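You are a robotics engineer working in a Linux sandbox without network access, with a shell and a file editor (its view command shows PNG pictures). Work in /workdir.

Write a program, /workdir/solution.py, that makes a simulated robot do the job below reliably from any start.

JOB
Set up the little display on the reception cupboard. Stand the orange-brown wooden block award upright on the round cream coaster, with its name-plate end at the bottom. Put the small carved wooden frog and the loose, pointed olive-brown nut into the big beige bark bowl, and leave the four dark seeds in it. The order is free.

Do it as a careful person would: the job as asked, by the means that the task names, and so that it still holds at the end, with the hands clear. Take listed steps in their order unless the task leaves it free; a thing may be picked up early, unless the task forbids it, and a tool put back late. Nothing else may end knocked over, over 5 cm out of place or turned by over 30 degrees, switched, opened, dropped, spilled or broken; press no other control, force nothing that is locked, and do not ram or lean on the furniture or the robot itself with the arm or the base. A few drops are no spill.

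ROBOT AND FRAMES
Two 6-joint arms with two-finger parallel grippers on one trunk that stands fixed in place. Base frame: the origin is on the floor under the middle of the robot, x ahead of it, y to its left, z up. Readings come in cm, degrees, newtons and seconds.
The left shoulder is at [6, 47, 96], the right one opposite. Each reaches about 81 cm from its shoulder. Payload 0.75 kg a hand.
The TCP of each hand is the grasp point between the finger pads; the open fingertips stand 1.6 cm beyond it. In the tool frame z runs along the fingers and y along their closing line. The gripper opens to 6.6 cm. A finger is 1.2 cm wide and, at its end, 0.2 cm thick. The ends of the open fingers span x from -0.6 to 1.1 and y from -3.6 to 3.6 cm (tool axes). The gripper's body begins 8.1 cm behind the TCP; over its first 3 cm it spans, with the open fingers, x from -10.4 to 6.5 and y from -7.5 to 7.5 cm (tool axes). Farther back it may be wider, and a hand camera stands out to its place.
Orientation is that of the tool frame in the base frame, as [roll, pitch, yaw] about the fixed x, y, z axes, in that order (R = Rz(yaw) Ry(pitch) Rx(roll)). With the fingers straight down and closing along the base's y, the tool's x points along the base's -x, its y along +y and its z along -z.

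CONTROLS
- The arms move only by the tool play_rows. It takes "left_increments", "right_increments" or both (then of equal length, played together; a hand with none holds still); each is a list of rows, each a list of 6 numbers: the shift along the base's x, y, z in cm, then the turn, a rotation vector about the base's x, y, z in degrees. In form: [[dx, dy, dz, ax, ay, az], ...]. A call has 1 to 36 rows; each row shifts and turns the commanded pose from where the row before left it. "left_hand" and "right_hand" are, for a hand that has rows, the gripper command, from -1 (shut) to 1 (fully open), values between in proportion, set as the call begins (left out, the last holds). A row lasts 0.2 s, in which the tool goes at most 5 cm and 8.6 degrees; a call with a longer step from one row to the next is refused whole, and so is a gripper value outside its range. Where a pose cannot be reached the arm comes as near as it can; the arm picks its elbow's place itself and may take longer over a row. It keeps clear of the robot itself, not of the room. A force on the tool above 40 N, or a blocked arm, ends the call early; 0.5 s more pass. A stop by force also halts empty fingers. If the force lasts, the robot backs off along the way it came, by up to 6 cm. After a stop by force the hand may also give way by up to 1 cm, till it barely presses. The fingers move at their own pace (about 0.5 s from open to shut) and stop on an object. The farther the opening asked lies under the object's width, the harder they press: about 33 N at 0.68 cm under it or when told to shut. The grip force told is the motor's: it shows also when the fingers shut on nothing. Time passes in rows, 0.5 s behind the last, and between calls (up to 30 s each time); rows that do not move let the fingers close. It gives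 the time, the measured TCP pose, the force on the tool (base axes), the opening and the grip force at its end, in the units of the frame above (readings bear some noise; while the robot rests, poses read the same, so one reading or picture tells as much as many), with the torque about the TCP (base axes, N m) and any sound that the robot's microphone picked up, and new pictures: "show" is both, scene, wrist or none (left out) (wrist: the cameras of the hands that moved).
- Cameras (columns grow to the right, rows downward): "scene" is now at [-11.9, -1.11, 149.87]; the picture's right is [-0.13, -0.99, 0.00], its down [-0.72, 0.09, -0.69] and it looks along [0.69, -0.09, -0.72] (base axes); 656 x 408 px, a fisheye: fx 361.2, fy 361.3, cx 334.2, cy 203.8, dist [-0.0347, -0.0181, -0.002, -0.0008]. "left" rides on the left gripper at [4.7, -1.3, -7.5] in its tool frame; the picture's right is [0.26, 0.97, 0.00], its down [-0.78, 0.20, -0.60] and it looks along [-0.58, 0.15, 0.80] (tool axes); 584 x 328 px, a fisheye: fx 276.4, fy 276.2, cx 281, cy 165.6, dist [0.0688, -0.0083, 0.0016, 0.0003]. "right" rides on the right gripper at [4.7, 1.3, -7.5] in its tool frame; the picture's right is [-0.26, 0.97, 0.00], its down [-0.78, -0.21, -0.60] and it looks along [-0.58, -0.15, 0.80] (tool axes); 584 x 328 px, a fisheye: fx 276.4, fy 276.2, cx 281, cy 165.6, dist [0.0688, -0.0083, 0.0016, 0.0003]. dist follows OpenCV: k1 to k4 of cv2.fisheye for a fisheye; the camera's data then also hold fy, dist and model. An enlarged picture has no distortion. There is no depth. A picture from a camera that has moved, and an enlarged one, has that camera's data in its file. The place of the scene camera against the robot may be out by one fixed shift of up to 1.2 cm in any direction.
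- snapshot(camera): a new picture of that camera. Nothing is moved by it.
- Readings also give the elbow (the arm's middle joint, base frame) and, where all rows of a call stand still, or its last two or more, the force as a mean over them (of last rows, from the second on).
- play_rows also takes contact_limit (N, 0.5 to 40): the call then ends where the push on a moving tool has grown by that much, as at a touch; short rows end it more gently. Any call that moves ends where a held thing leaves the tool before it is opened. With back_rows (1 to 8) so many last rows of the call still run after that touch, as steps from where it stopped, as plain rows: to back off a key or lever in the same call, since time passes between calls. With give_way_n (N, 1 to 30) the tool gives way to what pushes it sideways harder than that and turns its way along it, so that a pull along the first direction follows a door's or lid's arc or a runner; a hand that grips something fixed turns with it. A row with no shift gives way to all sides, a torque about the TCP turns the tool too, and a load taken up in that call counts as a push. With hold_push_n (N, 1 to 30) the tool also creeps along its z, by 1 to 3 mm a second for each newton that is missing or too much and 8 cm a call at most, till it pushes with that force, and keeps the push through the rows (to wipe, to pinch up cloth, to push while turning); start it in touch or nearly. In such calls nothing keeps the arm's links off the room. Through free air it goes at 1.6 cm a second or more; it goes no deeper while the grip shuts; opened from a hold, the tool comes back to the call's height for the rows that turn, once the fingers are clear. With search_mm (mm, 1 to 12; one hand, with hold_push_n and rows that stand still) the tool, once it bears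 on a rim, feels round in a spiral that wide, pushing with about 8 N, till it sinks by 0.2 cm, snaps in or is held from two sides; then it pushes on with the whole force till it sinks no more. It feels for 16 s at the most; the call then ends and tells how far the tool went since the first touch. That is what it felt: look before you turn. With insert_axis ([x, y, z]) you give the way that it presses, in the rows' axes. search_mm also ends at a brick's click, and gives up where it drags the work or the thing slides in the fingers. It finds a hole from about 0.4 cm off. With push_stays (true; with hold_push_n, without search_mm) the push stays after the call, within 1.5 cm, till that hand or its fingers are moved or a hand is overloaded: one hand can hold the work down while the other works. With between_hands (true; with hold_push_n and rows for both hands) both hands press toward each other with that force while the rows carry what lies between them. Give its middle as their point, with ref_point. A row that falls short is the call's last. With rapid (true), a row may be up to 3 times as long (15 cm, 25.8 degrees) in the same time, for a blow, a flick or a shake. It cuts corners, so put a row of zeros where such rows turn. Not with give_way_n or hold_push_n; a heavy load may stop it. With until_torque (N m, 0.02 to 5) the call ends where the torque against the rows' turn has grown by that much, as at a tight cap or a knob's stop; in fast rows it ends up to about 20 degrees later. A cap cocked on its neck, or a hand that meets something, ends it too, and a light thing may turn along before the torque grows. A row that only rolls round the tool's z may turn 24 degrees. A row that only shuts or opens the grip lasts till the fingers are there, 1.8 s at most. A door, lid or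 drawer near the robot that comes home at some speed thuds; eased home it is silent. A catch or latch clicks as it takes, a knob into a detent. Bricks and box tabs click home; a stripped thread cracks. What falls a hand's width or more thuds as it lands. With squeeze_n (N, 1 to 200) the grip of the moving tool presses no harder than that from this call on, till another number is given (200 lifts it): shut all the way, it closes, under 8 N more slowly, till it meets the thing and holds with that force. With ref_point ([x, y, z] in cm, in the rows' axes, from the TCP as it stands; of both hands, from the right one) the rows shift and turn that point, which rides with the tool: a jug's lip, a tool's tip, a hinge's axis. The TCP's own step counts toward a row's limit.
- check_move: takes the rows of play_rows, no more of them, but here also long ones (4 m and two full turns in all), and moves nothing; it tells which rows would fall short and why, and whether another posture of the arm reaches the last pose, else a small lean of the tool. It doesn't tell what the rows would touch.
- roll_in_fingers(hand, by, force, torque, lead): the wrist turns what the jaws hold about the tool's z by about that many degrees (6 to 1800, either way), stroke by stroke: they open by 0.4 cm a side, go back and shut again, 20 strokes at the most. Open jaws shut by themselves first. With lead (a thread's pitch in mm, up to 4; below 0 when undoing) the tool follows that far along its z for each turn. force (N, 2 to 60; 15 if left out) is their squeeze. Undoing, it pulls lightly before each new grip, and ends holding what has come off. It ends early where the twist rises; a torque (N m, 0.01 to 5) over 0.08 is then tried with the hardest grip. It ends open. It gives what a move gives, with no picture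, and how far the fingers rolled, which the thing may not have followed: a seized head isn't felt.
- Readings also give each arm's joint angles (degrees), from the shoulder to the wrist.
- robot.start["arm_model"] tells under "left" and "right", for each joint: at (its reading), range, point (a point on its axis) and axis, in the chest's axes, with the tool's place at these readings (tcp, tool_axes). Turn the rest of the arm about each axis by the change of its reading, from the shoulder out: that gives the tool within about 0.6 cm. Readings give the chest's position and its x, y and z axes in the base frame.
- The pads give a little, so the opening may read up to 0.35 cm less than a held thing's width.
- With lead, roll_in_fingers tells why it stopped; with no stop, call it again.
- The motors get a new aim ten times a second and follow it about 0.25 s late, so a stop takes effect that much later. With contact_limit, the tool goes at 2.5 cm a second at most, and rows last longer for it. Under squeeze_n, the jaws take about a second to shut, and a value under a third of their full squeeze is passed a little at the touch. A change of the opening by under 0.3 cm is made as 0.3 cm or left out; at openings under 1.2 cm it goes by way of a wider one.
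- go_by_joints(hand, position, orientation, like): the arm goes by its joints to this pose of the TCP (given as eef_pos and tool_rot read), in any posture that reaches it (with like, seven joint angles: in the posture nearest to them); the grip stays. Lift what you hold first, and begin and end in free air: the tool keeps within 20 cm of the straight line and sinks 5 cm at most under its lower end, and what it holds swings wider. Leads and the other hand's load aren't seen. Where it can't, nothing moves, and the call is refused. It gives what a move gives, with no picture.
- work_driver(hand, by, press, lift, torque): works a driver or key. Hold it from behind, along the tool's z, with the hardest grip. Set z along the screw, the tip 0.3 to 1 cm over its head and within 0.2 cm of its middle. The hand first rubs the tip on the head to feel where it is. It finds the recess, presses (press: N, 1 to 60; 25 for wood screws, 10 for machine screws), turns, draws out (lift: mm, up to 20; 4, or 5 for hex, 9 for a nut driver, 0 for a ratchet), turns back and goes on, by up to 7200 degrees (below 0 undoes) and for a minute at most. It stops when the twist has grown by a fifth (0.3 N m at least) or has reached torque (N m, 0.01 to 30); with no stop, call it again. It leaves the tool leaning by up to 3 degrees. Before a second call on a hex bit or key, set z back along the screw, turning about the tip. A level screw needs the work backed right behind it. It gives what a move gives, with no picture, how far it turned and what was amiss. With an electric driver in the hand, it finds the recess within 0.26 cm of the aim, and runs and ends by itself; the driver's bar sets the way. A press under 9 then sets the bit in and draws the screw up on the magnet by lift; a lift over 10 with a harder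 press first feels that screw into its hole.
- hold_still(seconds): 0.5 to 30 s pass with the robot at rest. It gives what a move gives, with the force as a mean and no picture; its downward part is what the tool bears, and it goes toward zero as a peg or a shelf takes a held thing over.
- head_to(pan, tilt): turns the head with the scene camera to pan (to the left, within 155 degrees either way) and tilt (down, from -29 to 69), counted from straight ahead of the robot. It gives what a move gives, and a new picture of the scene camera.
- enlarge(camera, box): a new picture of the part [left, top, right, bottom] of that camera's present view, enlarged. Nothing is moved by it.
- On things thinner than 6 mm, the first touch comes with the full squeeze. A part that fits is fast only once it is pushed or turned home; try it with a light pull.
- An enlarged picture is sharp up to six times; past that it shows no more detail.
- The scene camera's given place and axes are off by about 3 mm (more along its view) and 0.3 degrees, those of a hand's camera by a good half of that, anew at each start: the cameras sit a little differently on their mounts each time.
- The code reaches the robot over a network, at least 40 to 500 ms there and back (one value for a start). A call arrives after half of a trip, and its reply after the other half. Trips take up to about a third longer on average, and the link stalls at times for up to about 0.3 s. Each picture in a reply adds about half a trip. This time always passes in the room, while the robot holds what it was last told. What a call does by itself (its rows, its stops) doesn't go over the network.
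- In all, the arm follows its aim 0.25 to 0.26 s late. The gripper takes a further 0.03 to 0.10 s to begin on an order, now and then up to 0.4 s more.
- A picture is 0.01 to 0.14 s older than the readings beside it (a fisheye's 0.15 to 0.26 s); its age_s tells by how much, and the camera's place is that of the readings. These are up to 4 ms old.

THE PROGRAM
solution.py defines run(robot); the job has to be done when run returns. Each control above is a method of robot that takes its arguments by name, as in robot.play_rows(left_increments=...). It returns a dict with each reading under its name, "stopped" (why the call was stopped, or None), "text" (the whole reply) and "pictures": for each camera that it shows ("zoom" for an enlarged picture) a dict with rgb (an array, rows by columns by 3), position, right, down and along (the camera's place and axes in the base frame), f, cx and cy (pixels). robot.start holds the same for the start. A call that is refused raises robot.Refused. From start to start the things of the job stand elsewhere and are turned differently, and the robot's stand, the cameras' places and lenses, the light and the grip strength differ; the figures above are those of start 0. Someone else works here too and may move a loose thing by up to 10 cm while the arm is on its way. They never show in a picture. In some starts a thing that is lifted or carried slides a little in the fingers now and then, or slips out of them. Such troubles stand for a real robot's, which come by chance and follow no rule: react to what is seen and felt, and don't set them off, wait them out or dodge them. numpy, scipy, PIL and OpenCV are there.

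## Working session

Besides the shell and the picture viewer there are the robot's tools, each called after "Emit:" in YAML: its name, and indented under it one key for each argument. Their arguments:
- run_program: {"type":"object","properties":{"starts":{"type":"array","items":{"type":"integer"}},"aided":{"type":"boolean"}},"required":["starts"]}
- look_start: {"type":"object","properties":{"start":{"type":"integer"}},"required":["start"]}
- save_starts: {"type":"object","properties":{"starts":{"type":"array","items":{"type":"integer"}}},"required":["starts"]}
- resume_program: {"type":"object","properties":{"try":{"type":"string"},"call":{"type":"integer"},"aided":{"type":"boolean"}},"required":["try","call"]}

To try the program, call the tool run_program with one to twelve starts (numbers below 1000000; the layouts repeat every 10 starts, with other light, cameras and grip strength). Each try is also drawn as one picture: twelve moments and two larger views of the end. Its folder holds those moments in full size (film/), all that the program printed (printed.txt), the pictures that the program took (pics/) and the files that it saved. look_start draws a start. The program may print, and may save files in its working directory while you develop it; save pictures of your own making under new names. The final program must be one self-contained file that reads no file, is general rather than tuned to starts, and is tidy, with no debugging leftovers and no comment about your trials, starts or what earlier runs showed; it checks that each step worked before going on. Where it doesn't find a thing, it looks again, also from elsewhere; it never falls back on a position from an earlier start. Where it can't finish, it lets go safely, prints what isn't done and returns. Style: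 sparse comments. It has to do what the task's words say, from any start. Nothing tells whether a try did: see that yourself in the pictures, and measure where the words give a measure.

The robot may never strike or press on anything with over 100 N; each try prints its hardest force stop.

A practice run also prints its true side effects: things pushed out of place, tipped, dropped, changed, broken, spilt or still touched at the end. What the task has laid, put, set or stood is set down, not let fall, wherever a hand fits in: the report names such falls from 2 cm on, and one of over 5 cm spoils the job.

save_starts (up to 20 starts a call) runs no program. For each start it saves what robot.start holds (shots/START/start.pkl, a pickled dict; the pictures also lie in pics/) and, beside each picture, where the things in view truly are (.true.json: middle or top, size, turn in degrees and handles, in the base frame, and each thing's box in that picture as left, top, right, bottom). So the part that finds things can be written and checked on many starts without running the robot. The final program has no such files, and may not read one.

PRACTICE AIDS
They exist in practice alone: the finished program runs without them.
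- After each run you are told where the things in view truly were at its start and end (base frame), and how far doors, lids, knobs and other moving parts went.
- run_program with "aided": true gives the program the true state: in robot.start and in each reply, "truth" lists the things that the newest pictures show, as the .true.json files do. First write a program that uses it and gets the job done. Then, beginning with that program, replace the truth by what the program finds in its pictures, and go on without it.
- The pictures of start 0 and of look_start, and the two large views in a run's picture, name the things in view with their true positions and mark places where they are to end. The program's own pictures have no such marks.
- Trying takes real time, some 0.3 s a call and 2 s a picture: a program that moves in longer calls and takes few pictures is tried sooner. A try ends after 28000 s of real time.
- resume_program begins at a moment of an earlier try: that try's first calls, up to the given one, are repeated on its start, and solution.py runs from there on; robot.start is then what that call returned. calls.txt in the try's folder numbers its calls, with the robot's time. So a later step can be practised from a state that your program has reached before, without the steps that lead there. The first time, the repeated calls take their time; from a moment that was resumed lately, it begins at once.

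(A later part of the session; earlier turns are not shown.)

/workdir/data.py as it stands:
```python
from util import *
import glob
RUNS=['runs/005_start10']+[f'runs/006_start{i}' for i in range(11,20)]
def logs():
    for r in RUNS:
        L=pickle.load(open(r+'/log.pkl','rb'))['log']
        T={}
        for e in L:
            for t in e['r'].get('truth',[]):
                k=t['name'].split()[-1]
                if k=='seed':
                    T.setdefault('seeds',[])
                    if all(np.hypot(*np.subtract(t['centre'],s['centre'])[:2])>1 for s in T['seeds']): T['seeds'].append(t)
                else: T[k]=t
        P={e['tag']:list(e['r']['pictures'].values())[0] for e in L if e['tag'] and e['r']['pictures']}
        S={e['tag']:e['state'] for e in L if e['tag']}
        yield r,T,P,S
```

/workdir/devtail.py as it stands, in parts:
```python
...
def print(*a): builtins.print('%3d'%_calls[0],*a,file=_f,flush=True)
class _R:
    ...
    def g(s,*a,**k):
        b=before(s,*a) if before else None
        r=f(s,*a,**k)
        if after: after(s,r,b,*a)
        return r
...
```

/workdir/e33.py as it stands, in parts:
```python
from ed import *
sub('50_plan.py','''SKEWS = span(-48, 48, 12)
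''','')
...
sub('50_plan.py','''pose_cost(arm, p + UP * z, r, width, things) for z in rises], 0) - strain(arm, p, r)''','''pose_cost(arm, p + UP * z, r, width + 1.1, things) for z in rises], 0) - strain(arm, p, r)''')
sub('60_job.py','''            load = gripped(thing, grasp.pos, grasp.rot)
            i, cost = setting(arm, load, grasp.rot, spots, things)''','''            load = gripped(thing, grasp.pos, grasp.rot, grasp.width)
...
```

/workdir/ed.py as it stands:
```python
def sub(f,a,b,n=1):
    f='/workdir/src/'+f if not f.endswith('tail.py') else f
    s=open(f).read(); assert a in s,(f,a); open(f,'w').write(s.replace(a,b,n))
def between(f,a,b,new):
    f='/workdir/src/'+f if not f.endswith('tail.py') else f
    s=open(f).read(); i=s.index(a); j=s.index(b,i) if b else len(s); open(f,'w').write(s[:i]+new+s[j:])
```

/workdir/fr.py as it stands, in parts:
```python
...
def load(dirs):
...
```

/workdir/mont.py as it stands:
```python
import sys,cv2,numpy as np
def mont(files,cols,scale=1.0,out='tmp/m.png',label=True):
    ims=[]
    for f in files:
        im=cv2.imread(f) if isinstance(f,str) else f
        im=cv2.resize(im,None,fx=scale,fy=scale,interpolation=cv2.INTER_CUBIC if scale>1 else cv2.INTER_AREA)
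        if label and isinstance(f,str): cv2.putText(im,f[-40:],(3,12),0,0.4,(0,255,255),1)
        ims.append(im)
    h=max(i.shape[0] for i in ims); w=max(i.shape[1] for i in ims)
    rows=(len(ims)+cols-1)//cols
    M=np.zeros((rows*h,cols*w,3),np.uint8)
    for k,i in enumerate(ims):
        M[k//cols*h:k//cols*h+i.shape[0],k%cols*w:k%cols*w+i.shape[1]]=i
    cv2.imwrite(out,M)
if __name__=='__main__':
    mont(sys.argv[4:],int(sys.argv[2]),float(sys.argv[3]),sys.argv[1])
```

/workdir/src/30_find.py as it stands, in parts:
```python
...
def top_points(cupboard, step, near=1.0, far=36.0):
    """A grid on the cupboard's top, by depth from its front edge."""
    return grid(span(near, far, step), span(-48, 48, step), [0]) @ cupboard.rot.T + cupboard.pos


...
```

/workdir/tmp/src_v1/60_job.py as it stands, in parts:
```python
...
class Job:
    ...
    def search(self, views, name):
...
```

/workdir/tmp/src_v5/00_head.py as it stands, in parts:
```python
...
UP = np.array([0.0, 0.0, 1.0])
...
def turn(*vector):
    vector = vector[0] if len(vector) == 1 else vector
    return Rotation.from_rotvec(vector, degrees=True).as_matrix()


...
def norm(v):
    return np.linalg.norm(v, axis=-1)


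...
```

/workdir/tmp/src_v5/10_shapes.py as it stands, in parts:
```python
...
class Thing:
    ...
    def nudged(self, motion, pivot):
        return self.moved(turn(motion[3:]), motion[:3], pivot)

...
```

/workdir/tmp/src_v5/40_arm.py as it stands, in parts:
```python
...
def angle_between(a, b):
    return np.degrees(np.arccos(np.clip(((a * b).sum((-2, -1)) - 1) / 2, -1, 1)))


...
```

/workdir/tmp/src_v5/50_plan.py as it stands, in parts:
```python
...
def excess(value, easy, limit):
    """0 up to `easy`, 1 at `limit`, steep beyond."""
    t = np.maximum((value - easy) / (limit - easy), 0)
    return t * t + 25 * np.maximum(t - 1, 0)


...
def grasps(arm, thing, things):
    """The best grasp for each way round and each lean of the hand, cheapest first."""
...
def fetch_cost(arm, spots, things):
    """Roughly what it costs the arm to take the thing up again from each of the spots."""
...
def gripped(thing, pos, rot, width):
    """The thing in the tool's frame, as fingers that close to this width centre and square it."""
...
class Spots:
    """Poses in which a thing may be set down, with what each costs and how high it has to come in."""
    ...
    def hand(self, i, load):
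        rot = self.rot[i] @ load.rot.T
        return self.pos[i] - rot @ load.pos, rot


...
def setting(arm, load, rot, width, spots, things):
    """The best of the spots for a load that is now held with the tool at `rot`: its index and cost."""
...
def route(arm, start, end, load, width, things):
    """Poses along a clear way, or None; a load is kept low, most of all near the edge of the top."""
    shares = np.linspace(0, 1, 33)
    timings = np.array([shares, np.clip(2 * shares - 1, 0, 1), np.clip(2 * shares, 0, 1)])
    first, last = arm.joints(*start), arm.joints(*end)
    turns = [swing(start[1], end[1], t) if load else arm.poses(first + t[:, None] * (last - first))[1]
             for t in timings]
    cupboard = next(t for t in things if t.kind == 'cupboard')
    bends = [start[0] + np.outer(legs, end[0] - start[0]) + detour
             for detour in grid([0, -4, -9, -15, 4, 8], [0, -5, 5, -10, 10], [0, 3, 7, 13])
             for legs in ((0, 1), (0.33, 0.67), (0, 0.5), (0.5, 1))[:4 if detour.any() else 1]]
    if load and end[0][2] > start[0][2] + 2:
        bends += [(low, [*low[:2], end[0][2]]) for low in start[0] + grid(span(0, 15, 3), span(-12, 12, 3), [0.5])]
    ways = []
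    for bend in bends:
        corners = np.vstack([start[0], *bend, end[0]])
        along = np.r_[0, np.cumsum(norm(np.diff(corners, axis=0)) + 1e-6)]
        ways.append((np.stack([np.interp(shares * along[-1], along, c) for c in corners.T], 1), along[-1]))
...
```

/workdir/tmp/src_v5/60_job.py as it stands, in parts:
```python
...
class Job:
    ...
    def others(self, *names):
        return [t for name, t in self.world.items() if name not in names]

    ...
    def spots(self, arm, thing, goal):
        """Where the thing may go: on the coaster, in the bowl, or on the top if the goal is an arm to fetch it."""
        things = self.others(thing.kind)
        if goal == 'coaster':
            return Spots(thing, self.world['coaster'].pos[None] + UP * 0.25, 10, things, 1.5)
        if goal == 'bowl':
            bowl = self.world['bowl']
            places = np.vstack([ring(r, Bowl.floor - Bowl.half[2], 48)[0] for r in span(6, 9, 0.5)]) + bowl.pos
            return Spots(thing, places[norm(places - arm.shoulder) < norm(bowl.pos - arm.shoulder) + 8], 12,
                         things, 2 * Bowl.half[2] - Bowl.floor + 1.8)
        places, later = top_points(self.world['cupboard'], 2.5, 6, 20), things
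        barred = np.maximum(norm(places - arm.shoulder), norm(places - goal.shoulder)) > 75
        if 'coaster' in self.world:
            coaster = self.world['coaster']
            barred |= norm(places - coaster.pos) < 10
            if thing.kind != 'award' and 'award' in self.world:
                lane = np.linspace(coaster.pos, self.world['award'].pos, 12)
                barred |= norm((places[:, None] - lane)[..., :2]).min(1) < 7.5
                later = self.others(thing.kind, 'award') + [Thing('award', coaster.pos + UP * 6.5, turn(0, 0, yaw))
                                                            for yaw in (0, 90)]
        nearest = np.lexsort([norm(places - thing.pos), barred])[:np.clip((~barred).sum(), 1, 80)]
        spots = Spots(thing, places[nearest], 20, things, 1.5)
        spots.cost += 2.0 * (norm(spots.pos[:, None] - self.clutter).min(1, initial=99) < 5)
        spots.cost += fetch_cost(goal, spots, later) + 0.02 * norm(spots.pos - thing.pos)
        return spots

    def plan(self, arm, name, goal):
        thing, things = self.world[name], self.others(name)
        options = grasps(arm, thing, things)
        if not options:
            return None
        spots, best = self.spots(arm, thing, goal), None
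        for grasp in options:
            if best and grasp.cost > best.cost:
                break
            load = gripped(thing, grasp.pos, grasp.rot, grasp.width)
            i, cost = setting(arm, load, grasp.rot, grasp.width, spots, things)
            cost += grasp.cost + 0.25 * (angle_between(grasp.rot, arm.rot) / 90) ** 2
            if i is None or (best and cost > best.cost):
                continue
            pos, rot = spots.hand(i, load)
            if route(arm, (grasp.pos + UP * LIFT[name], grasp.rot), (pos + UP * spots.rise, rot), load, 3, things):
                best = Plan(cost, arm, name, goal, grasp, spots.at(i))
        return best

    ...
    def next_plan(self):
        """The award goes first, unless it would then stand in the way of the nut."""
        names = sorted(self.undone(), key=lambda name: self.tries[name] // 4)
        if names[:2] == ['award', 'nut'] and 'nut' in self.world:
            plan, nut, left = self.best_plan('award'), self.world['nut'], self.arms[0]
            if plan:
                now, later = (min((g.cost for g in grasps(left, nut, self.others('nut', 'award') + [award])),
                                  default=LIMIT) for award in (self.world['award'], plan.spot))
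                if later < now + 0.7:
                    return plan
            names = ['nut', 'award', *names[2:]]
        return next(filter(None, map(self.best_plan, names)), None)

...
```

```bash
cd /workdir && sed 's/  */ /g' runs/024_start82/out.txt | awk '$1>=100 && $1<=135 || $1>=163 && $1<=200' | cut -c1-200; cat lib.py | head -60
```

```text
100 SURVEY t=185 seeds 4 [('b', 0.75), ('a', 0.71), ('c', 0.58), ('f', 0.64), ('n', 0.69)]
100 PLAN left nut right c1.2 g0.0 lean-8 tilt0 o5.4 [40.5 2.7 71.2]
102 follow l 3.5 err [-0.3 0. -0.9] [0.1 1.9 0.3] dq [ 0. 1.6 -0.5 0. 0.7 -0.4]
103 look l sc0.73 n1 d [-0.2 -0.1 -0. ] [ 0.3 0. -0.2] cal [ 1.4 -0.6 -0.1 -6.4 0.8 -1.1 0.1 0.2 0. ]
103 confirm nut [46.8 39.3 71.2] y-86 s0.75 ('nut', 0.75) moved [ 0.2 0.5 -0. ]
105 look l sc0.62 n1 d [ 0.1 0.2 -0. ] [ 0.1 -0.2 0.3] cal [ 1.5 -0.5 -0.1 -6.4 0.7 -1. -0. 0.2 0. ]
105 confirm nut [46.8 39. 71.2] y-91 s0.81 ('nut', 0.81) moved [ 0.1 -0.2 0. ]
110 shut 2.52 hand moved [ 0.2 -0. -0. ]
112 load nut d [ 0.1 -0.1 -0.2] [ 4.6 -2.7 -2.5] w 2.52 at [47. 39. 73.9] sc0.80
112 the left hand finds no clear way
112 the left hand finds no clear way
114 load nut d [ 0. -0.1 -0. ] [ 3.5 -1.1 0.6] w 2.52 at [46.5 38.7 72.8] sc0.80
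115 load nut d [0. 0. 0.] [-1.3 0.2 -1.2] w 2.52 at [46.5 38.7 72.8] sc0.82
115 look l sc0.60 n1 d [ 0.1 -0.1 0. ] [-0.2 -0.1 -0. ] cal [ 1.5 -0.5 -0.2 -6.5 0.8 -1. -0. 0.3 0. ]
120 settle [ 0. -0. 0.9] -> [ 0.3 -0.1 0.3] 0.3 calls 4
125 lower [ 0.2 -0. -0.7] calls 3 base z 70.29
130 look l sc0.74 n1 d [-0.5 -0.1 -0.1] [-0.2 0.4 0.6] cal [ 1.7 -0.6 -0. -6.5 0.7 -1. -0.1 0.1 -0. ]
130 confirm nut [46.6 38.6 71.2] y-90 s0.83 ('nut', 0.83) moved [0.2 0. 0. ]
133 SURVEY t=297 seeds 4 [('b', 0.75), ('a', 0.69), ('c', 0.48), ('f', 0.68), ('n', 0.74)]
133 PLAN left nut right c1.4 g0.0 lean0 tilt0 o5.4 [40.5 2.7 71.2]
135 follow l 3.5 err [-0.5 0.2 -1. ] [ 0.9 1.9 -0. ] dq [-0.1 1.4 0. 0.5 0.7 -0.4]
163 SURVEY t=392 seeds 4 [('b', 0.76), ('a', 0.69), ('c', 0.36), ('f', 0.65), ('n', 0.71)]
163 PLAN left nut right c1.4 g0.0 lean0 tilt0 o5.4 [40.5 2.7 71.2]
165 follow l 3.5 err [-0.3 0. -1.1] [ 0.7 1.9 -0.4] dq [-0.2 1.8 -0.5 0.3 0.7 0.1]
166 look l sc0.81 n1 d [0. 0.1 0. ] [ 0. -0. -0.] cal [ 1.8 -0.6 0.1 -6.5 0.7 -0.9 -0.2 -0. -0. ]
166 confirm nut [46.7 38.7 71.2] y-89 s0.80 ('nut', 0.8) moved [ 0.2 0.1 -0. ]
168 look l sc0.77 n1 d [ 0.1 -0. 0. ] [-0.1 -0.1 0. ] cal [ 1.8 -0.6 0.1 -6.5 0.7 -0.9 -0.2 -0. -0. ]
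168 confirm nut [46.7 38.7 71.2] y-90 s0.79 ('nut', 0.79) moved [ 0. -0. -0.]
176 shut 2.46 hand moved [ 0.3 0. -0. ]
178 load nut d [-0.1 -0.1 0.1] [5.1 1.6 1.4] w 2.46 at [47. 38.7 73.6] sc0.88
180 load nut d [ 0. -0. -0.] [-0. 0. -0.] w 2.46 at [40.8 35.7 77.8] sc0.86
182 load nut d [ 0. 0. -0.] [-0. 0. 0.] w 2.46 at [35. 31.7 80. ] sc0.87
184 load nut d [ 0.1 -0. -0. ] [-0.2 0.4 3.8] w 2.46 at [33.7 24.8 79.9] sc0.80
186 load nut d [-0. 0. -0.] [ 0. -0. 0.] w 2.46 at [35.1 19.1 78. ] sc0.83
188 load nut d [-0. -0. 0.] [-0. 0. 0.] w 2.46 at [37.3 13.2 75.3] sc0.84
190 load nut d [ 0. -0. -0.] [-0.1 0.2 0.6] w 2.43 at [39.9 7.7 72.4] sc0.79
191 load nut d [ 0. 0. -0.] [-0.7 -0. 0. ] w 2.43 at [39.9 7.7 72.4] sc0.80
191 look l sc0.90 n1 d [ 0.3 -0.1 -0.1] [-0.2 -0.2 0.1] cal [ 2. -0.6 0.1 -6.5 0.7 -0.8 -0.2 -0.1 -0. ]
198 lower [ 0.1 -0.2 -1.2] calls 4 base z 69.78
import glob
for f in sorted(glob.glob('/workdir/src/*.py')): exec(compile(open(f).read(),f,'exec'))
from mont import mont
import pickle
np.set_printoptions(precision=2,suppress=True,linewidth=170)
def true_things(T):
    W={}
    for k in('award','frog','nut','coaster','bowl'):
        t=T[k]; W[k]=Thing(k,t['centre'][:2]+[70+SHAPES[k].half[2]],turn(0,0,t['yaw']+(90 if k=='nut' else 0)))
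    off=W['bowl'].pos-[53.6,-17.3,73.9]
    W['cupboard']=Thing('cupboard',np.array([34.3,0,70])+off,turn(0,0,6.2))
    for i,t in enumerate(T.get('seeds',[])): W[f'seed{i}']=Thing('seed',t['centre'])
    return W
def draw(view,things,s=1,col=(0,255,0),im=None):
    if im is None:
        im=cv2.resize(np.ascontiguousarray(view.rgb[:,:,::-1]),None,fx=s,fy=s,interpolation=cv2.INTER_CUBIC)
    if things:
        p,t,w=edges_of(view,list(things))
        uv=view.project(p); ok=view.pixels(uv)[2]
        for (u,v) in uv[ok]: cv2.circle(im,(int((u+.5)*s),int((v+.5)*s)),1,col,-1)
    return im
def load_views(d):
    for o in pickle.load(open(d+'/views.pkl','rb')):
        R=o['rot']; v=View(dict(position=o['pos'],right=R[:,0],down=R[:,1],along=R[:,2],f=o['focal'][0],fy=o['focal'][1],cx=o['centre'][0],cy=o['centre'][1],dist=o['dist'],rgb=cv2.imdecode(o['png'],1)))
        W={k:Thing(*t) for k,t in o['world'].items()}
        if o['arm']:
            side,p,r,w,l=o['arm']; v.blind=widened(finger_mask(v,p,r,w),7)
            if l: v.blind|=widened(silhouette(v,Thing(*l).skin),10)
        take_colours(v,W); yield o,v,W
```

View /workdir/runs/024_start82/film.png

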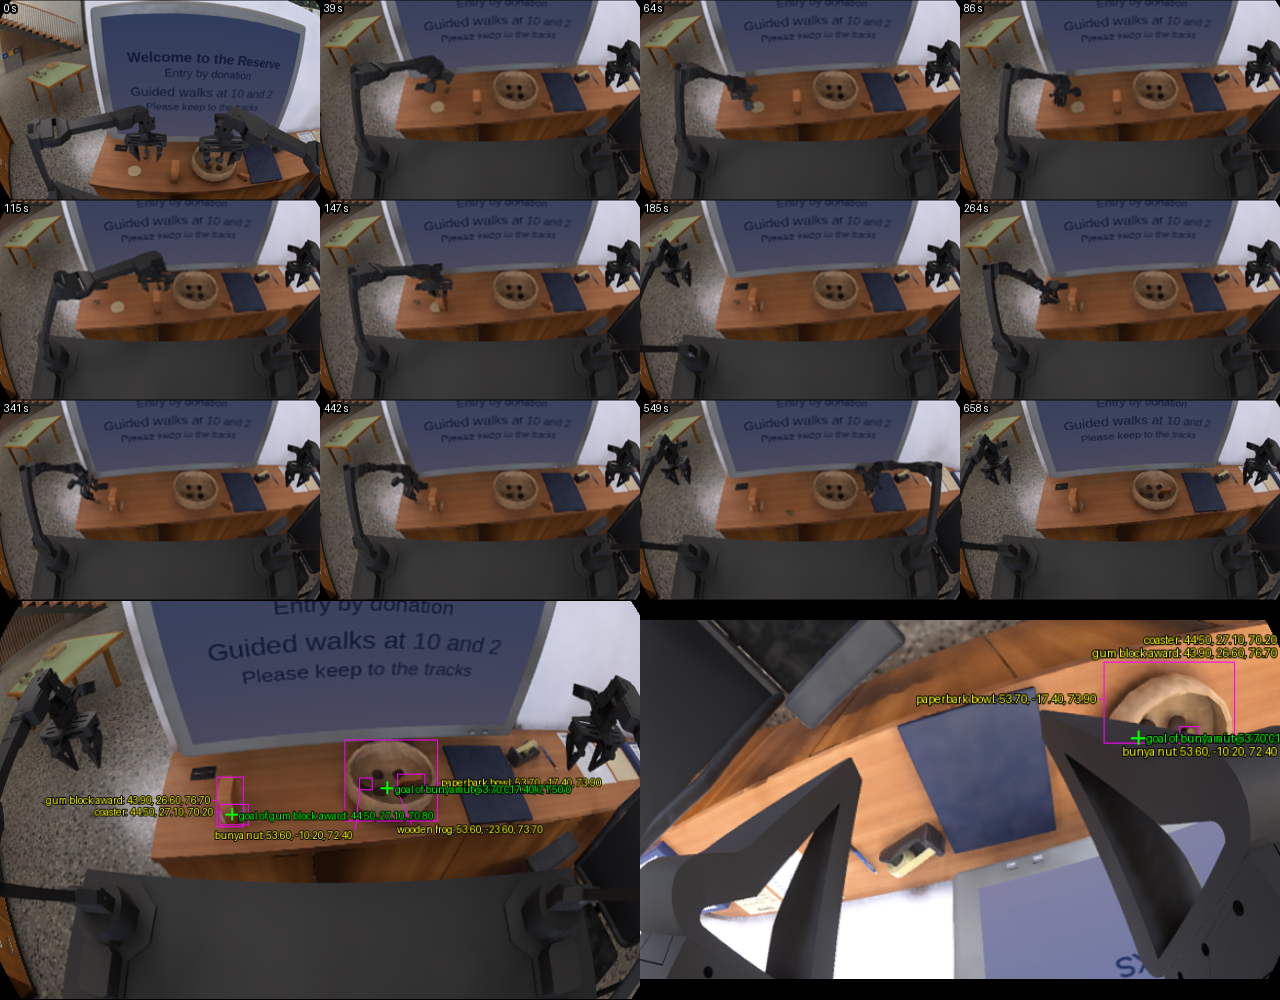

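```bash
cd /workdir && grep -h PLAN runs/*_start{2,12,22,42,52,62,72}/out.txt 2>/dev/null | sed 's/  */ /g' | tail -40; cat t5.py
```

```text
 56 PLAN left nut right c3.8 g1.9 lean-32 tilt0 o5.7 [38.8 10.1 71.2]
 64 PLAN left nut right c3.8 g1.9 lean-32 tilt0 o5.7 [38.8 10.1 71.2]
 72 PLAN left nut right c3.7 g1.8 lean-32 tilt0 o5.7 [38.8 10.1 71.2]
 80 PLAN left nut right c3.8 g1.9 lean-32 tilt0 o5.7 [38.8 10.1 71.2]
 88 PLAN left nut right c3.8 g1.9 lean-32 tilt-0 o5.7 [38.8 10.1 71.2]
 5 PLAN left nut left c3.8 g3.4 lean-40 tilt0 o5.7 [48.6 13.8 71.2]
 42 PLAN left award coaster c0.0 g0.0 lean-8 tilt0 o6.6 [43.4 26.3 76.7]
 61 PLAN left award coaster c0.0 g0.0 lean0 tilt0 o6.6 [43.4 26.3 76.7]
112 PLAN left award coaster c0.0 g0.0 lean0 tilt0 o6.6 [39.2 49.7 76.8]
156 PLAN left nut right c0.7 g0.0 lean8 tilt0 o5.4 [39.9 2.7 71.2]
204 PLAN right nut bowl c0.3 g0.2 lean-16 tilt-0 o5.4 [ 51.9 -10.3 72.4]
255 PLAN right frog bowl c0.6 g0.0 lean-8 tilt0 o5.1 [ 53.8 -24.7 73.7]
290 PLAN right frog bowl c1.9 g0.2 lean16 tilt0 o6.6 [ 57.2 -22. 72.4]
 5 PLAN left nut left c5.0 g4.5 lean-40 tilt-0 o5.7 [45.7 38.5 71.2]
 44 PLAN left award coaster c0.0 g0.0 lean-8 tilt0 o6.6 [43.4 26.3 76.7]
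 87 PLAN left nut right c1.7 g0.5 lean-24 tilt-0 o5.4 [40. 0.2 71.2]
129 PLAN right nut bowl c0.4 g0.2 lean-16 tilt0 o5.4 [ 52. -10.3 72.4]
168 PLAN right frog bowl c0.7 g0.0 lean-8 tilt0 o5.1 [ 46.1 -16.8 73.7]
 5 PLAN left nut right c5.3 g3.0 lean-40 tilt0 o5.4 [41.3 -4.8 71.2]
 74 PLAN left award coaster c0.0 g0.0 lean-8 tilt0 o6.6 [44.3 25.5 76.7]
115 PLAN left nut right c1.3 g0.7 lean-32 tilt0 o5.4 [41.3 -4.8 71.2]
150 PLAN right nut bowl c0.1 g0.0 lean0 tilt0 o5.4 [ 46.6 -18.4 72.4]
191 PLAN right frog bowl c0.6 g0.0 lean0 tilt0 o5.1 [ 47.1 -18.4 73.7]
 5 PLAN left nut left c3.4 g2.9 lean-40 tilt0 o5.4 [46.3 38.5 71.2]
 42 PLAN left award coaster c0.0 g0.0 lean-8 tilt-0 o6.6 [43.9 26.1 76.7]
 5 PLAN left nut left c3.9 g3.4 lean-40 tilt0 o5.4 [46.2 41. 71.2]
 52 PLAN left award coaster c0.0 g0.0 lean-8 tilt0 o6.6 [45.6 34.1 76.8]
 97 PLAN left nut right c2.0 g0.4 lean-8 tilt0 o5.4 [40.2 2.6 71.2]
143 PLAN right nut bowl c0.6 g0.2 lean-16 tilt-0 o5.4 [52.1 -8.8 72.4]
182 PLAN right frog bowl c1.0 g0.0 lean0 tilt0 o5.1 [ 53.1 -22.7 73.7]
 5 PLAN left nut left c3.8 g3.3 lean-40 tilt0 o5.7 [45.2 38.4 71.2]
 45 PLAN left award coaster c0.0 g0.0 lean-8 tilt0 o6.6 [42.9 26.1 76.8]
 85 PLAN left nut right c1.0 g0.1 lean-8 tilt0 o5.4 [38.9 2.6 71.2]
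126 PLAN right nut bowl c0.6 g0.2 lean-16 tilt0 o5.4 [ 51.1 -10.1 72.4]
173 PLAN right frog bowl c2.1 g0.0 lean0 tilt0 o5.1 [ 45.6 -17.6 73.7]
 5 PLAN left nut left c3.2 g2.7 lean-40 tilt0 o5.4 [48.3 38.6 71.2]
 46 PLAN left award coaster c0.0 g0.0 lean-8 tilt0 o6.6 [45.5 27.4 76.8]
 86 PLAN left nut right c1.6 g0.2 lean-16 tilt0 o5.4 [42. 5.1 71.2]
131 PLAN right nut bowl c0.9 g0.4 lean-24 tilt0 o5.4 [53.9 -9.3 72.4]
171 PLAN right frog bowl c1.3 g0.0 lean0 tilt0 o5.1 [ 48.4 -16.7 73.7]
from lib import *
from data import logs
import time
class R:
    start={'left_eef_pos':[28,48,108],'right_eef_pos':[28,-52,108],'left_tool_rot':[180,0,180],'right_tool_rot':[180,0,180],'left_gripper_width':6.6,'right_gripper_width':6.6}
def desc(rot):
    return 'lean%3.0f tilt%3.0f'%(np.degrees(np.arcsin(rot[2,0])),np.degrees(np.arcsin(rot[2,1])))
def setp(a,p,r): a.pos=p; a.rot=r
Arm.wrist=lambda a,p,r:p-HAND*r[:,2]-a.shoulder
def go(j,a,p,r):
    w=route(a,(a.pos,a.rot),(p,r),a.load,a.width,j.others())
    if w is None: raise Trouble('no way')
    P,Rr=w; L=norm(np.diff(np.vstack([a.pos,P]),axis=0)).sum()-norm(p-a.pos); setp(a,p,r); return '%.0f'%L
for r,T,P,S in logs():
    j=Job(R); j.clutter=np.zeros((0,3)); j.world=true_things(T); print(r[-2:])
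    for n in range(7):
        t0=time.process_time()
        if not j.undone(): break
        p=j.next_plan()
        if p is None: print('  NO PLAN',j.undone()); break
        a=p.arm; g=p.grasp; th=j.world[p.name]; load=gripped(th,g.pos,g.rot,g.width); rot=p.spot.rot@load.rot.T; pos=p.spot.pos-rot@load.pos
        line='  %s %s->%s c%.1f g%.1f %s o%.1f d%.1f -> %s d%.1f yaw%.0f'%(a.side[0],p.name,getattr(p.goal,'side',p.goal),p.cost,g.cost,desc(g.rot),g.opening,norm(a.wrist(g.pos,g.rot)),p.spot.pos[:2].round(0),norm(a.wrist(pos,rot)),angle_between(rot,g.rot))
        if p.goal=='bowl':
            H=placed(hand_points(a,g.width+1),pos,rot)
            line+=' r%.1f wall %.1f/%.1f seed %.1f/%.1f'%(norm((p.spot.pos-j.world['bowl'].pos)[:2]),j.world['bowl'].distance(H).min(),j.world['bowl'].distance(p.spot.skin).min(),min(t.distance(H).min() for t in j.others() if t.kind=='seed'),min(t.distance(p.spot.skin).min() for t in j.others() if t.kind=='seed'))
        line+=' det'
        try:
            a.width=6.6
            line+=' '+go(j,a,*vantage(a,g.pos,13,g.rot,j.others())); a.located=True
            line+=' '+go(j,a,g.pos+g.rot@[1,0,-7 if p.name=='award' else -6],g.rot)
            setp(a,g.pos+UP*LIFT[p.name],g.rot); a.load=load; a.width=g.width; j.world.pop(p.name)
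            line+=' '+go(j,a,pos+UP*(7.9 if p.goal=='bowl' else 1.5),rot)
            a.load=None; j.world[p.name]=p.spot; setp(a,pos+UP*7.5,rot); a.width+=1.2
            line+=' '+go(j,a,*vantage(a,p.spot.pos+UP*(4 if p.name=='award' else 0),12,a.rot,j.others()))
            line+=' '+go(j,a,PARKED[a.side],DOWN)
        except Trouble as e: line+=' !! '+str(e); a.load=None; j.world[p.name]=p.spot; setp(a,PARKED[a.side],DOWN)
        j.moves[p.name]+=1
        print(line,'%.0fs'%(time.process_time()-t0))
```

```bash
cd /workdir && cat > t26.py <<'E'
from lib import *
import time,sys
class R:
    start={'left_eef_pos':[28,48,108],'right_eef_pos':[28,-52,108],'left_tool_rot':[180,0,180],'right_tool_rot':[180,0,180],'left_gripper_width':6.6,'right_gripper_width':6.6}
D=pickle.load(open('runs/024_start82/views.pkl','rb'))
o=[o for o in D if o['n']==105][0]
W={k:Thing(*t) for k,t in o['world'].items()}
j=Job(R); j.clutter=np.zeros((0,3)); j.world=dict(W); a,b=j.arms
a.errors=np.array([1.5,-.5,-.1,-6.4,.7,-1,0,.2,0]); a.located=True
a.pos,a.rot=o['arm'][1],o['arm'][2]
print({k:(t.pos,round(t.yaw)) for k,t in W.items() if 'seed' not in k})
p=j.plan(a,'nut',b); g=p.grasp; print(p.cost,g.pos,g.rot[:,2],g.rot[:,0],p.spot.pos)
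rng=np.random.default_rng(0)
nut=j.world.pop('nut')
for i in range(8):
    a.pos=g.pos+UP*2.6+rng.normal(size=3)*.3; a.rot=turn(rng.normal(size=3))@g.rot; a.width=2.5
    a.load=gripped(nut,g.pos,g.rot,2.5); a.load=a.load.nudged(np.r_[0,0,0,rng.normal(size=3)*4],a.load.pos)
    t0=time.process_time()
    spots=j.spots(a,a.held,b); k,c=setting(a,a.load,a.rot,a.width,spots,j.others())
    pos,rot=spots.hand(k,a.load)
    w=route(a,(a.pos,a.rot),(pos+UP*1.5,rot),a.load,a.width,j.others())
    print(spots.pos[k],'%.1f'%c,'turn %.0f'%angle_between(rot,a.rot),rot[:,0], None if w is None else (w[0][8],w[0][16],w[0][24]),'%.1fs'%(time.process_time()-t0))
E
python3 t26.py
```

```text
{'cupboard': (array([34.81,  0.  , 70.  ]), 7), 'bowl': (array([ 53.53, -18.18,  73.9 ]), 0), 'coaster': (array([43.91, 25.86, 70.25]), 0), 'frog': (array([ 44.59, -35.98,  72.5 ]), -135), 'nut': (array([46.75, 39.29, 71.2 ]), -86), 'award': (array([43.86, 25.84, 76.75]), 2)}
1.3095652238502904 [46.73 39.65 72.11] [ 0.03 -0.41 -0.91] [-0.06  0.91 -0.41] [41.4  -4.78 71.2 ]
[41.4  -4.78 71.2 ] 0.9 turn 21 [-0.32  0.82 -0.46] (array([48.87, 30.27, 87.21]), array([47.2 , 16.65, 87.06]), array([44.05,  5.27, 80.25])) 3.6s
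[40.83  0.19 71.2 ] 0.9 turn 5 [-0.06  0.93 -0.37] None 4.0s
[41.4  -4.78 71.2 ] 0.9 turn 20 [-0.35  0.84 -0.41] (array([48.93, 30.52, 87.02]), array([47.27, 16.84, 86.99]), array([44.11,  5.33, 80.26])) 3.4s
[41.4  -4.78 71.2 ] 0.9 turn 20 [-0.36  0.83 -0.42] (array([48.44, 32.54, 87.32]), array([46.61, 18.59, 86.18]), array([43.74,  6.3 , 79.47])) 3.6s
[41.4  -4.78 71.2 ] 0.9 turn 21 [-0.35  0.82 -0.46] (array([48.71, 30.28, 87.23]), array([47.13, 16.66, 87.08]), array([44.03,  5.27, 80.26])) 3.6s
[41.4  -4.78 71.2 ] 0.9 turn 21 [-0.41  0.82 -0.4 ] None 4.0s
[40.54  2.67 71.2 ] 0.9 turn 21 [ 0.25  0.91 -0.33] (array([48.39, 32.92, 86.9 ]), array([46.68, 20.91, 87.06]), array([43.53, 11.23, 80.11])) 4.0s
[40.83  0.19 71.2 ] 0.9 turn 8 [-0.14  0.9  -0.41] None 4.1s
```

```bash
cd /workdir && python3 - <<'E'
from ed import *
sub('60_job.py',"""        barred = np.maximum(norm(places - arm.shoulder), norm(places - goal.shoulder)) > 75
""","""        barred = np.maximum(norm(places - arm.shoulder), norm(places - goal.shoulder)) > 75
        beyond = np.zeros(len(places))
""")
sub('60_job.py',"""                later = self.others(thing.kind, 'award')""","""                beyond = excess(places[:, 1] - coaster.pos[1], -8, 0).clip(0, 1)
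                later = self.others(thing.kind, 'award')""")
E
cat > t27.py <<'E'
from lib import *
import time,sys
class R:
    start={'left_eef_pos':[28,48,108],'right_eef_pos':[28,-52,108],'left_tool_rot':[180,0,180],'right_tool_rot':[180,0,180],'left_gripper_width':6.6,'right_gripper_width':6.6}
for run in sys.argv[1:]:
    D=pickle.load(open(run+'/views.pkl','rb'))
    W={k:Thing(*t) for k,t in D[0]['world'].items()}
    j=Job(R); j.clutter=np.zeros((0,3)); j.world=dict(W); a,b=j.arms
    nut=W['nut']; print(run,nut.pos,W['award'].pos,W['coaster'].pos)
    gs=grasps(a,nut,j.others('nut'))
    sp=j.spots(a,nut,a)
    out={}
    for g in gs[:3]:
        load=gripped(nut,g.pos,g.rot,g.width); base=sp.cost.copy()
        for p in np.unique(sp.pos,axis=0):
            sp.cost=np.where(norm(sp.pos-p)<.1,base,99)
            i,c=setting(a,load,g.rot,g.width,sp,j.others('nut'))
            k=tuple(p[:2].round()); 
            if i is not None: out[k]=min(out.get(k,(99,)),(round(c+g.cost,1),round(base[i],1)))
        sp.cost=base
    print([round(g.cost,1) for g in gs]); print(' '.join('(%d,%d):%.1f/%.1f'%(*k,*v) for k,v in sorted(out.items(),key=lambda kv:kv[0][::-1])))
E
python3 t27.py runs/024_start82
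```

```text
runs/024_start82 [55.67 21.74 71.2 ] [42.83  3.17 76.25] [43.91 25.86 70.25]
[np.float64(3.2), np.float64(3.8), np.float64(4.2), np.float64(4.2), np.float64(4.9), np.float64(5.4), np.float64(5.8), np.float64(6.0), np.float64(6.2), np.float64(6.5), np.float64(6.5), np.float64(9.5)]
(41,-5):6.9/1.5 (53,7):6.2/1.8 (55,7):14.2/0.9 (52,9):6.1/1.7 (55,9):13.5/1.9 (52,12):6.1/1.7 (55,12):4.5/0.8 (52,14):4.2/0.6 (54,14):4.1/0.9 (52,17):6.9/3.7 (54,17):9.2/5.5 (37,35):4.1/0.7 (39,35):4.1/0.7 (47,36):4.1/0.8 (49,36):4.8/0.8 (37,37):4.0/0.6 (52,37):7.6/2.9 (39,38):3.9/0.5 (42,38):3.9/0.4 (44,38):3.7/0.4 (46,39):3.6/0.4 (49,39):3.7/0.4 (51,39):3.9/0.7 (36,40):4.0/0.7 (39,40):3.8/0.5 (41,40):3.8/0.5 (44,41):3.8/0.4 (46,41):3.7/0.5 (49,41):3.8/0.5 (36,42):4.0/0.7 (51,42):3.9/0.7 (38,43):3.9/0.6 (41,43):3.8/0.5 (43,43):3.8/0.5 (46,44):3.8/0.5 (48,44):3.9/0.6 (51,44):4.0/0.8 (36,45):4.1/0.8 (38,45):4.0/0.7 (41,45):3.9/0.6 (43,46):3.9/0.5 (46,46):3.8/0.5 (48,46):4.0/0.7 (35,47):4.1/0.8 (51,47):4.2/0.9 (38,48):4.0/0.7 (40,48):3.9/0.6 (43,48):3.9/0.6 (45,49):3.9/0.6 (48,49):4.1/0.8 (50,49):4.5/1.0
```

```bash
cd /workdir && cp tmp/src_v5/60_job.py src/60_job.py && cat > t28.py <<'E'
import re,glob,sys
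for d in sorted(sum((glob.glob(a) for a in sys.argv[1:]),[])):
    print(d[5:]); cur=None
    def fl():
        if cur and cur[1]:
            P=cur[1]; top=max(P,key=lambda p:p[2]); print('   ',cur[0],'from',P[0][:2],'to',P[-1][:2],'top',top,'n',len(P))
    for l in open(d+'/out.txt'):
        m=re.search(r'PLAN (\w+ \w+ \w+ c[\d.]+)',l)
        if m: fl(); cur=[m[1],[]]
        m=re.match(r'\s*(\d+)\s+(load|SLID) \w+ d \[(.*?)\].* at \[(.*?)\]',l)
        if m and 'nut' in l: cur[1].append([round(float(x)) for x in m[4].split()])
    fl()
E
python3 t28.py 'runs/024_*' 'runs/023_start69' 'runs/02[12]_start68'
```

```text
021_start68
    left nut right c2.0 from [58, 10] to [44, -5] top [58, 10, 74] n 5
    right nut bowl c0.5 from [44, -5] to [57, -27] top [56, -16, 83] n 7
023_start69
    left nut right c2.3 from [59, 11] to [46, 2] top [59, 11, 73] n 7
    right nut bowl c1.6 from [46, 2] to [59, -10] top [59, -10, 81] n 5
024_start80
    left nut left c1.4 from [57, 18] to [47, 38] top [57, 18, 73] n 8
    left nut right c1.4 from [47, 38] to [44, 5] top [40, 38, 77] n 13
    right nut bowl c1.4 from [44, 4] to [56, -7] top [52, -3, 81] n 5
024_start81
    left nut right c1.4 from [45, 30] to [41, 3] top [47, 24, 86] n 8
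    right nut bowl c0.7 from [41, 2] to [53, -9] top [49, -5, 81] n 5
024_start82
    left nut left c4.5 from [56, 22] to [46, 39] top [56, 22, 74] n 9
    left nut right c1.2 from [47, 39] to [46, 39] top [47, 39, 74] n 3
    left nut right c1.4 from [47, 39] to [46, 39] top [47, 39, 74] n 3
    left nut right c1.4 from [47, 39] to [40, 8] top [35, 32, 80] n 8
    right nut bowl c1.2 from [40, 7] to [54, -11] top [53, -5, 81] n 6
024_start83
    left nut right c0.7 from [49, 11] to [41, -2] top [49, 11, 74] n 7
    right nut bowl c0.5 from [41, -3] to [46, -16] top [41, -12, 81] n 5
024_start84
    left nut right c2.3 from [49, 14] to [39, 2] top [49, 14, 73] n 5
    right nut bowl c0.8 from [39, 2] to [54, -24] top [53, -14, 84] n 8
024_start85
    left nut right c1.0 from [53, 6] to [43, -2] top [53, 6, 74] n 6
    right nut bowl c0.7 from [43, -2] to [55, -14] top [51, -9, 82] n 5
024_start86
    left nut right c1.1 from [52, 9] to [42, -5] top [52, 9, 74] n 5
    right nut bowl c0.2 from [42, -6] to [53, -24] top [42, -6, 81] n 6
024_start87
    left nut right c5.0 from [54, 6] to [40, -5] top [52, 1, 76] n 5
    right nut bowl c0.1 from [40, -5] to [53, -24] top [49, -14, 84] n 7
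```

```bash
cd /workdir && python3 - <<'E'
from ed import *
between('60_job.py',"        places, later = top_points(self.world['cupboard'], 2.5, 6, 20), things","    def plan(self, arm, name, goal):",'''        return self.stopovers(arm, thing, goal)

    def stopovers(self, arm, thing, fetcher):
        """Spots on the top that both arms reach, out of the award's way and if possible on the bowl's side of it."""
        things = later = self.others(thing.kind)
        places = top_points(self.world['cupboard'], 2.5, 6, 20)
        barred = np.maximum(norm(places - arm.shoulder), norm(places - fetcher.shoulder)) > 75
        coaster, bowl = self.world.get('coaster'), self.world.get('bowl')
        if coaster:
            barred |= norm(places - coaster.pos) < 10
        if coaster and thing.kind != 'award' and 'award' in self.world:
            lane = np.linspace(coaster.pos, self.world['award'].pos, 12)
            barred |= norm((places[:, None] - lane)[..., :2]).min(1) < 7.5
            later = self.others(thing.kind, 'award') + [Thing('award', coaster.pos + UP * 6.5, turn(0, 0, yaw))
                                                        for yaw in (0, 90)]
        nearest = np.lexsort([norm(places - thing.pos), barred])[:np.clip((~barred).sum(), 1, 80)]
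        spots = Spots(thing, places[nearest], 20, things, 1.5)
        spots.cost += 2.0 * (norm(spots.pos[:, None] - self.clutter).min(1, initial=99) < 5)
        spots.cost += fetch_cost(fetcher, spots, later) + 0.02 * norm(spots.pos - thing.pos)
        if coaster and bowl:
            spots.cost += 1.5 * (norm(spots.pos - bowl.pos) > max(norm(t.pos - bowl.pos) for t in (coaster, thing)))
        return spots

''')
sub('50_plan.py',"[0, 3, 7, 13])","[0, 3, 7, 13, 17])")
E
sed -n '/def spots/,/def plan/p' src/60_job.py; time python3 t5.py
```

```text
    def spots(self, arm, thing, goal):
        """Where the thing may go: on the coaster, in the bowl, or on the top if the goal is an arm to fetch it."""
        things = self.others(thing.kind)
        if goal == 'coaster':
            return Spots(thing, self.world['coaster'].pos[None] + UP * 0.25, 10, things, 1.5)
        if goal == 'bowl':
            bowl = self.world['bowl']
            places = np.vstack([ring(r, Bowl.floor - Bowl.half[2], 48)[0] for r in span(6, 9, 0.5)]) + bowl.pos
            return Spots(thing, places[norm(places - arm.shoulder) < norm(bowl.pos - arm.shoulder) + 8], 12,
                         things, 2 * Bowl.half[2] - Bowl.floor + 1.8)
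        return self.stopovers(arm, thing, goal)

    def stopovers(self, arm, thing, fetcher):
        """Spots on the top that both arms reach, out of the award's way and if possible on the bowl's side of it."""
        things = later = self.others(thing.kind)
        places = top_points(self.world['cupboard'], 2.5, 6, 20)
        barred = np.maximum(norm(places - arm.shoulder), norm(places - fetcher.shoulder)) > 75
        coaster, bowl = self.world.get('coaster'), self.world.get('bowl')
        if coaster:
            barred |= norm(places - coaster.pos) < 10
        if coaster and thing.kind != 'award' and 'award' in self.world:
            lane = np.linspace(coaster.pos, self.world['award'].pos, 12)
            barred |= norm((places[:, None] - lane)[..., :2]).min(1) < 7.5
            later = self.others(thing.kind, 'award') + [Thing('award', coaster.pos + UP * 6.5, turn(0, 0, yaw))
                                                        for yaw in (0, 90)]
        nearest = np.lexsort([norm(places - thing.pos), barred])[:np.clip((~barred).sum(), 1, 80)]
        spots = Spots(thing, places[nearest], 20, things, 1.5)
        spots.cost += 2.0 * (norm(spots.pos[:, None] - self.clutter).min(1, initial=99) < 5)
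        spots.cost += fetch_cost(fetcher, spots, later) + 0.02 * norm(spots.pos - thing.pos)
        if coaster and bowl:
            spots.cost += 1.5 * (norm(spots.pos - bowl.pos) > max(norm(t.pos - bowl.pos) for t in (coaster, thing)))
        return spots

    def plan(self, arm, name, goal):
10
  l nut->left c2.8 g0.4 lean 24 tilt  0 o5.4 d51.0 -> [58. 15.] d55.5 yaw20 det -0 0 0 0 0 6s
  l award->coaster c2.2 g2.2 lean -8 tilt-12 o6.6 d58.1 -> [49. 26.] d46.9 yaw12 det 0 0 2 -0 -0 1s
  l nut->right c1.9 g0.7 lean-32 tilt  0 o5.4 d54.2 -> [44. -1.] d55.2 yaw20 det 1 -0 0 -0 0 1s
  r nut->bowl c1.0 g0.7 lean-32 tilt -0 o5.4 d54.6 -> [ 57. -21.] d54.7 yaw36 r7.0 wall 0.7/1.3 seed 0.6/0.6 det 0 -0 6 0 0 12s
  r frog->bowl c2.0 g0.5 lean  0 tilt  6 o5.1 d41.4 -> [ 51. -14.] d55.6 yaw48 r6.5 wall 1.2/0.7 seed 0.7/-0.1 det 0 0 5 0 0 8s
11
  l award->coaster c1.0 g0.9 lean -8 tilt -6 o6.6 d57.7 -> [38. 20.] d41.3 yaw6 det 0 0 -0 0 0 1s
  l nut->right c1.7 g0.1 lean -8 tilt  0 o5.4 d44.2 -> [40.  3.] d55.2 yaw40 det 0 0 7 0 0 8s
  r nut->bowl c0.6 g0.2 lean-16 tilt  0 o5.4 d54.7 -> [ 53. -10.] d55.6 yaw24 r7.5 wall 0.9/0.6 seed 0.9/0.5 det 0 0 1 0 0 3s
  r frog->bowl c1.3 g0.0 lean  0 tilt  0 o5.1 d40.3 -> [ 47. -17.] d50.6 yaw48 r6.5 wall 1.2/0.7 seed 0.8/-0.0 det 0 0 11 0 0 9s
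12
  l nut->left c4.5 g3.2 lean-40 tilt  0 o6.3 d44.2 -> [54. 14.] d52.6 yaw26 det 0 -0 2 3 0 26s
  l award->coaster c0.0 g0.0 lean -8 tilt -0 o6.6 d55.0 -> [44. 27.] d40.9 yaw0 det -0 0 0 0 -0 1s
  l nut->right c1.3 g0.7 lean-32 tilt -0 o5.4 d52.8 -> [40.  0.] d52.8 yaw20 det 0 0 0 -0 0 1s
  r nut->bowl c0.6 g0.2 lean-16 tilt -0 o5.4 d55.3 -> [ 53. -25.] d54.0 yaw84 r7.5 wall 1.0/0.6 seed 0.9/0.6 det 0 0 5 0 0 8s
  r frog->bowl c1.3 g0.0 lean  0 tilt  0 o5.1 d40.3 -> [ 47. -17.] d50.6 yaw48 r6.5 wall 1.2/0.7 seed 0.8/-0.0 det 0 0 11 0 0 8s
13
  l award->coaster c1.7 g1.7 lean -8 tilt-12 o6.6 d56.9 -> [46. 27.] d43.3 yaw12 det 0 0 2 0 0 1s
  l nut->right c0.7 g0.2 lean-16 tilt  0 o5.4 d52.7 -> [40.  3.] d56.0 yaw20 det 0 0 1 0 0 1s
  r nut->bowl c0.6 g0.2 lean-16 tilt  0 o5.4 d55.1 -> [ 53. -10.] d55.6 yaw48 r7.5 wall 0.9/0.6 seed 0.9/0.5 det 0 0 1 0 -0 4s
  r frog->bowl c1.6 g0.0 lean -8 tilt  0 o5.1 d37.9 -> [ 47. -17.] d49.5 yaw12 r6.5 wall 0.3/1.4 seed 0.5/0.2 det 0 0 17 0 0 11s
14
  l nut->left c0.9 g0.4 lean-24 tilt  0 o5.4 d52.8 -> [52. 11.] d51.1 yaw40 det 0 1 10 -0 0 3s
  l award->coaster c0.4 g0.2 lean-16 tilt  0 o6.6 d56.1 -> [43. 23.] d41.3 yaw0 det 0 0 0 0 -0 1s
  l nut->right c1.4 g0.9 lean-24 tilt -0 o5.7 d50.2 -> [41. -5.] d55.5 yaw8 det 1 4 0 0 0 1s
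  r nut->bowl c0.1 g0.0 lean  0 tilt  0 o5.4 d54.9 -> [ 47. -17.] d50.4 yaw24 r7.0 wall 0.8/0.9 seed 1.0/1.0 det 0 0 4 0 0 5s
  r frog->bowl c1.3 g0.0 lean  0 tilt  0 o5.1 d40.3 -> [ 54. -24.] d52.9 yaw48 r6.5 wall 1.2/0.7 seed 0.7/-0.0 det 0 0 7 0 0 6s
15
  l award->coaster c0.3 g0.2 lean-16 tilt  0 o6.6 d54.3 -> [48. 24.] d43.3 yaw0 det 0 0 2 0 0 1s
  l nut->right c1.0 g0.4 lean-24 tilt  0 o5.4 d55.4 -> [44. -3.] d55.3 yaw60 det 0 0 0 0 0 1s
  r nut->bowl c0.6 g0.2 lean  8 tilt  0 o5.4 d56.6 -> [ 50. -22.] d53.6 yaw72 r7.0 wall 1.3/0.9 seed 0.7/0.4 det -0 -0 3 0 -0 8s
  r frog->bowl c4.9 g3.8 lean-32 tilt  5 o4.0 d37.1 -> [ 58. -28.] d49.3 yaw10 r7.0 wall 1.0/0.4 seed 0.7/0.2 det 0 0 21 0 -0 7s
16
  l award->coaster c0.1 g0.0 lean  0 tilt  0 o6.6 d54.9 -> [40. 21.] d42.8 yaw0 det -0 0 0 -0 0 1s
  l nut->right c1.0 g0.4 lean-16 tilt  0 o5.4 d54.4 -> [40.  0.] d53.7 yaw20 det 0 5 1 -0 0 1s
  r nut->bowl c0.6 g0.2 lean 16 tilt  0 o5.4 d54.0 -> [ 53. -10.] d56.2 yaw0 r7.0 wall 1.9/0.9 seed 0.4/0.3 det 0 0 5 0 0 7s
  r frog->bowl c1.3 g0.0 lean  0 tilt  0 o5.1 d40.3 -> [ 47. -17.] d50.6 yaw48 r6.5 wall 1.2/0.7 seed 0.8/-0.0 det 0 0 11 0 0 9s
17
  l award->coaster c0.2 g0.0 lean  8 tilt  0 o6.6 d55.0 -> [40. 14.] d46.3 yaw0 det -0 -0 -0 0 0 1s
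  l nut->right c3.5 g3.0 lean-32 tilt  0 o6.3 d53.1 -> [41. -5.] d52.6 yaw6 det 1 8 3 0 1 6s
  r nut->bowl c0.2 g0.0 lean  8 tilt  0 o5.4 d55.0 -> [ 47. -16.] d53.2 yaw36 r7.0 wall 1.4/0.9 seed 0.8/0.4 det 0 -0 4 -0 0 9s
  r frog->bowl c2.6 g0.2 lean -8 tilt  0 o5.1 d35.9 -> [ 55. -24.] d54.0 yaw108 r7.0 wall 0.9/0.1 seed 0.4/0.2 det 0 0 13 0 0 10s
18
  l award->coaster c0.7 g0.6 lean  8 tilt -6 o6.6 d56.8 -> [46. 20.] d48.1 yaw6 det 0 0 0 0 0 1s
  l nut->right c2.2 g1.6 lean-32 tilt -0 o6.0 d55.2 -> [44. -6.] d55.0 yaw37 det 1 6 0 0 0 2s
  r nut->bowl c0.3 g0.1 lean  0 tilt  0 o5.4 d56.2 -> [ 50. -20.] d51.9 yaw36 r7.0 wall 0.8/0.9 seed 0.7/0.4 det 0 0 4 0 -0 5s
  r frog->bowl c1.3 g0.0 lean  0 tilt  0 o5.1 d42.7 -> [ 57. -27.] d54.8 yaw48 r6.5 wall 1.2/0.7 seed 0.7/-0.0 det 0 0 7 0 0 6s
19
  l award->coaster c0.0 g0.0 lean -8 tilt  0 o6.6 d55.7 -> [45. 29.] d40.3 yaw0 det 0 0 -0 0 0 1s
  l nut->right c2.7 g1.1 lean-32 tilt  0 o5.7 d55.2 -> [47.  3.] d55.5 yaw52 det -0 2 1 0 0 1s
  r nut->bowl c1.2 g0.8 lean-32 tilt  0 o5.4 d55.2 -> [ 61. -10.] d55.2 yaw36 r7.0 wall 0.7/1.3 seed 0.7/0.6 det -0 -0 6 0 0 5s
  r frog->bowl c1.6 g0.0 lean  0 tilt  0 o5.1 d47.1 -> [ 54. -17.] d56.5 yaw48 r6.5 wall 1.2/0.7 seed 0.7/-0.0 det 0 0 11 0 -0 8s
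real	3m41.821s
user	3m38.594s
sys	0m0.891s
```

```bash
cd /workdir && python3 - <<'E'
from ed import *
sub('60_job.py',"if later < now + 0.7:","if later < max(now + 0.7, 2.0):")
E
./build.sh dev; awk 'length>120' src/*.py
```

```text
(no output)
```

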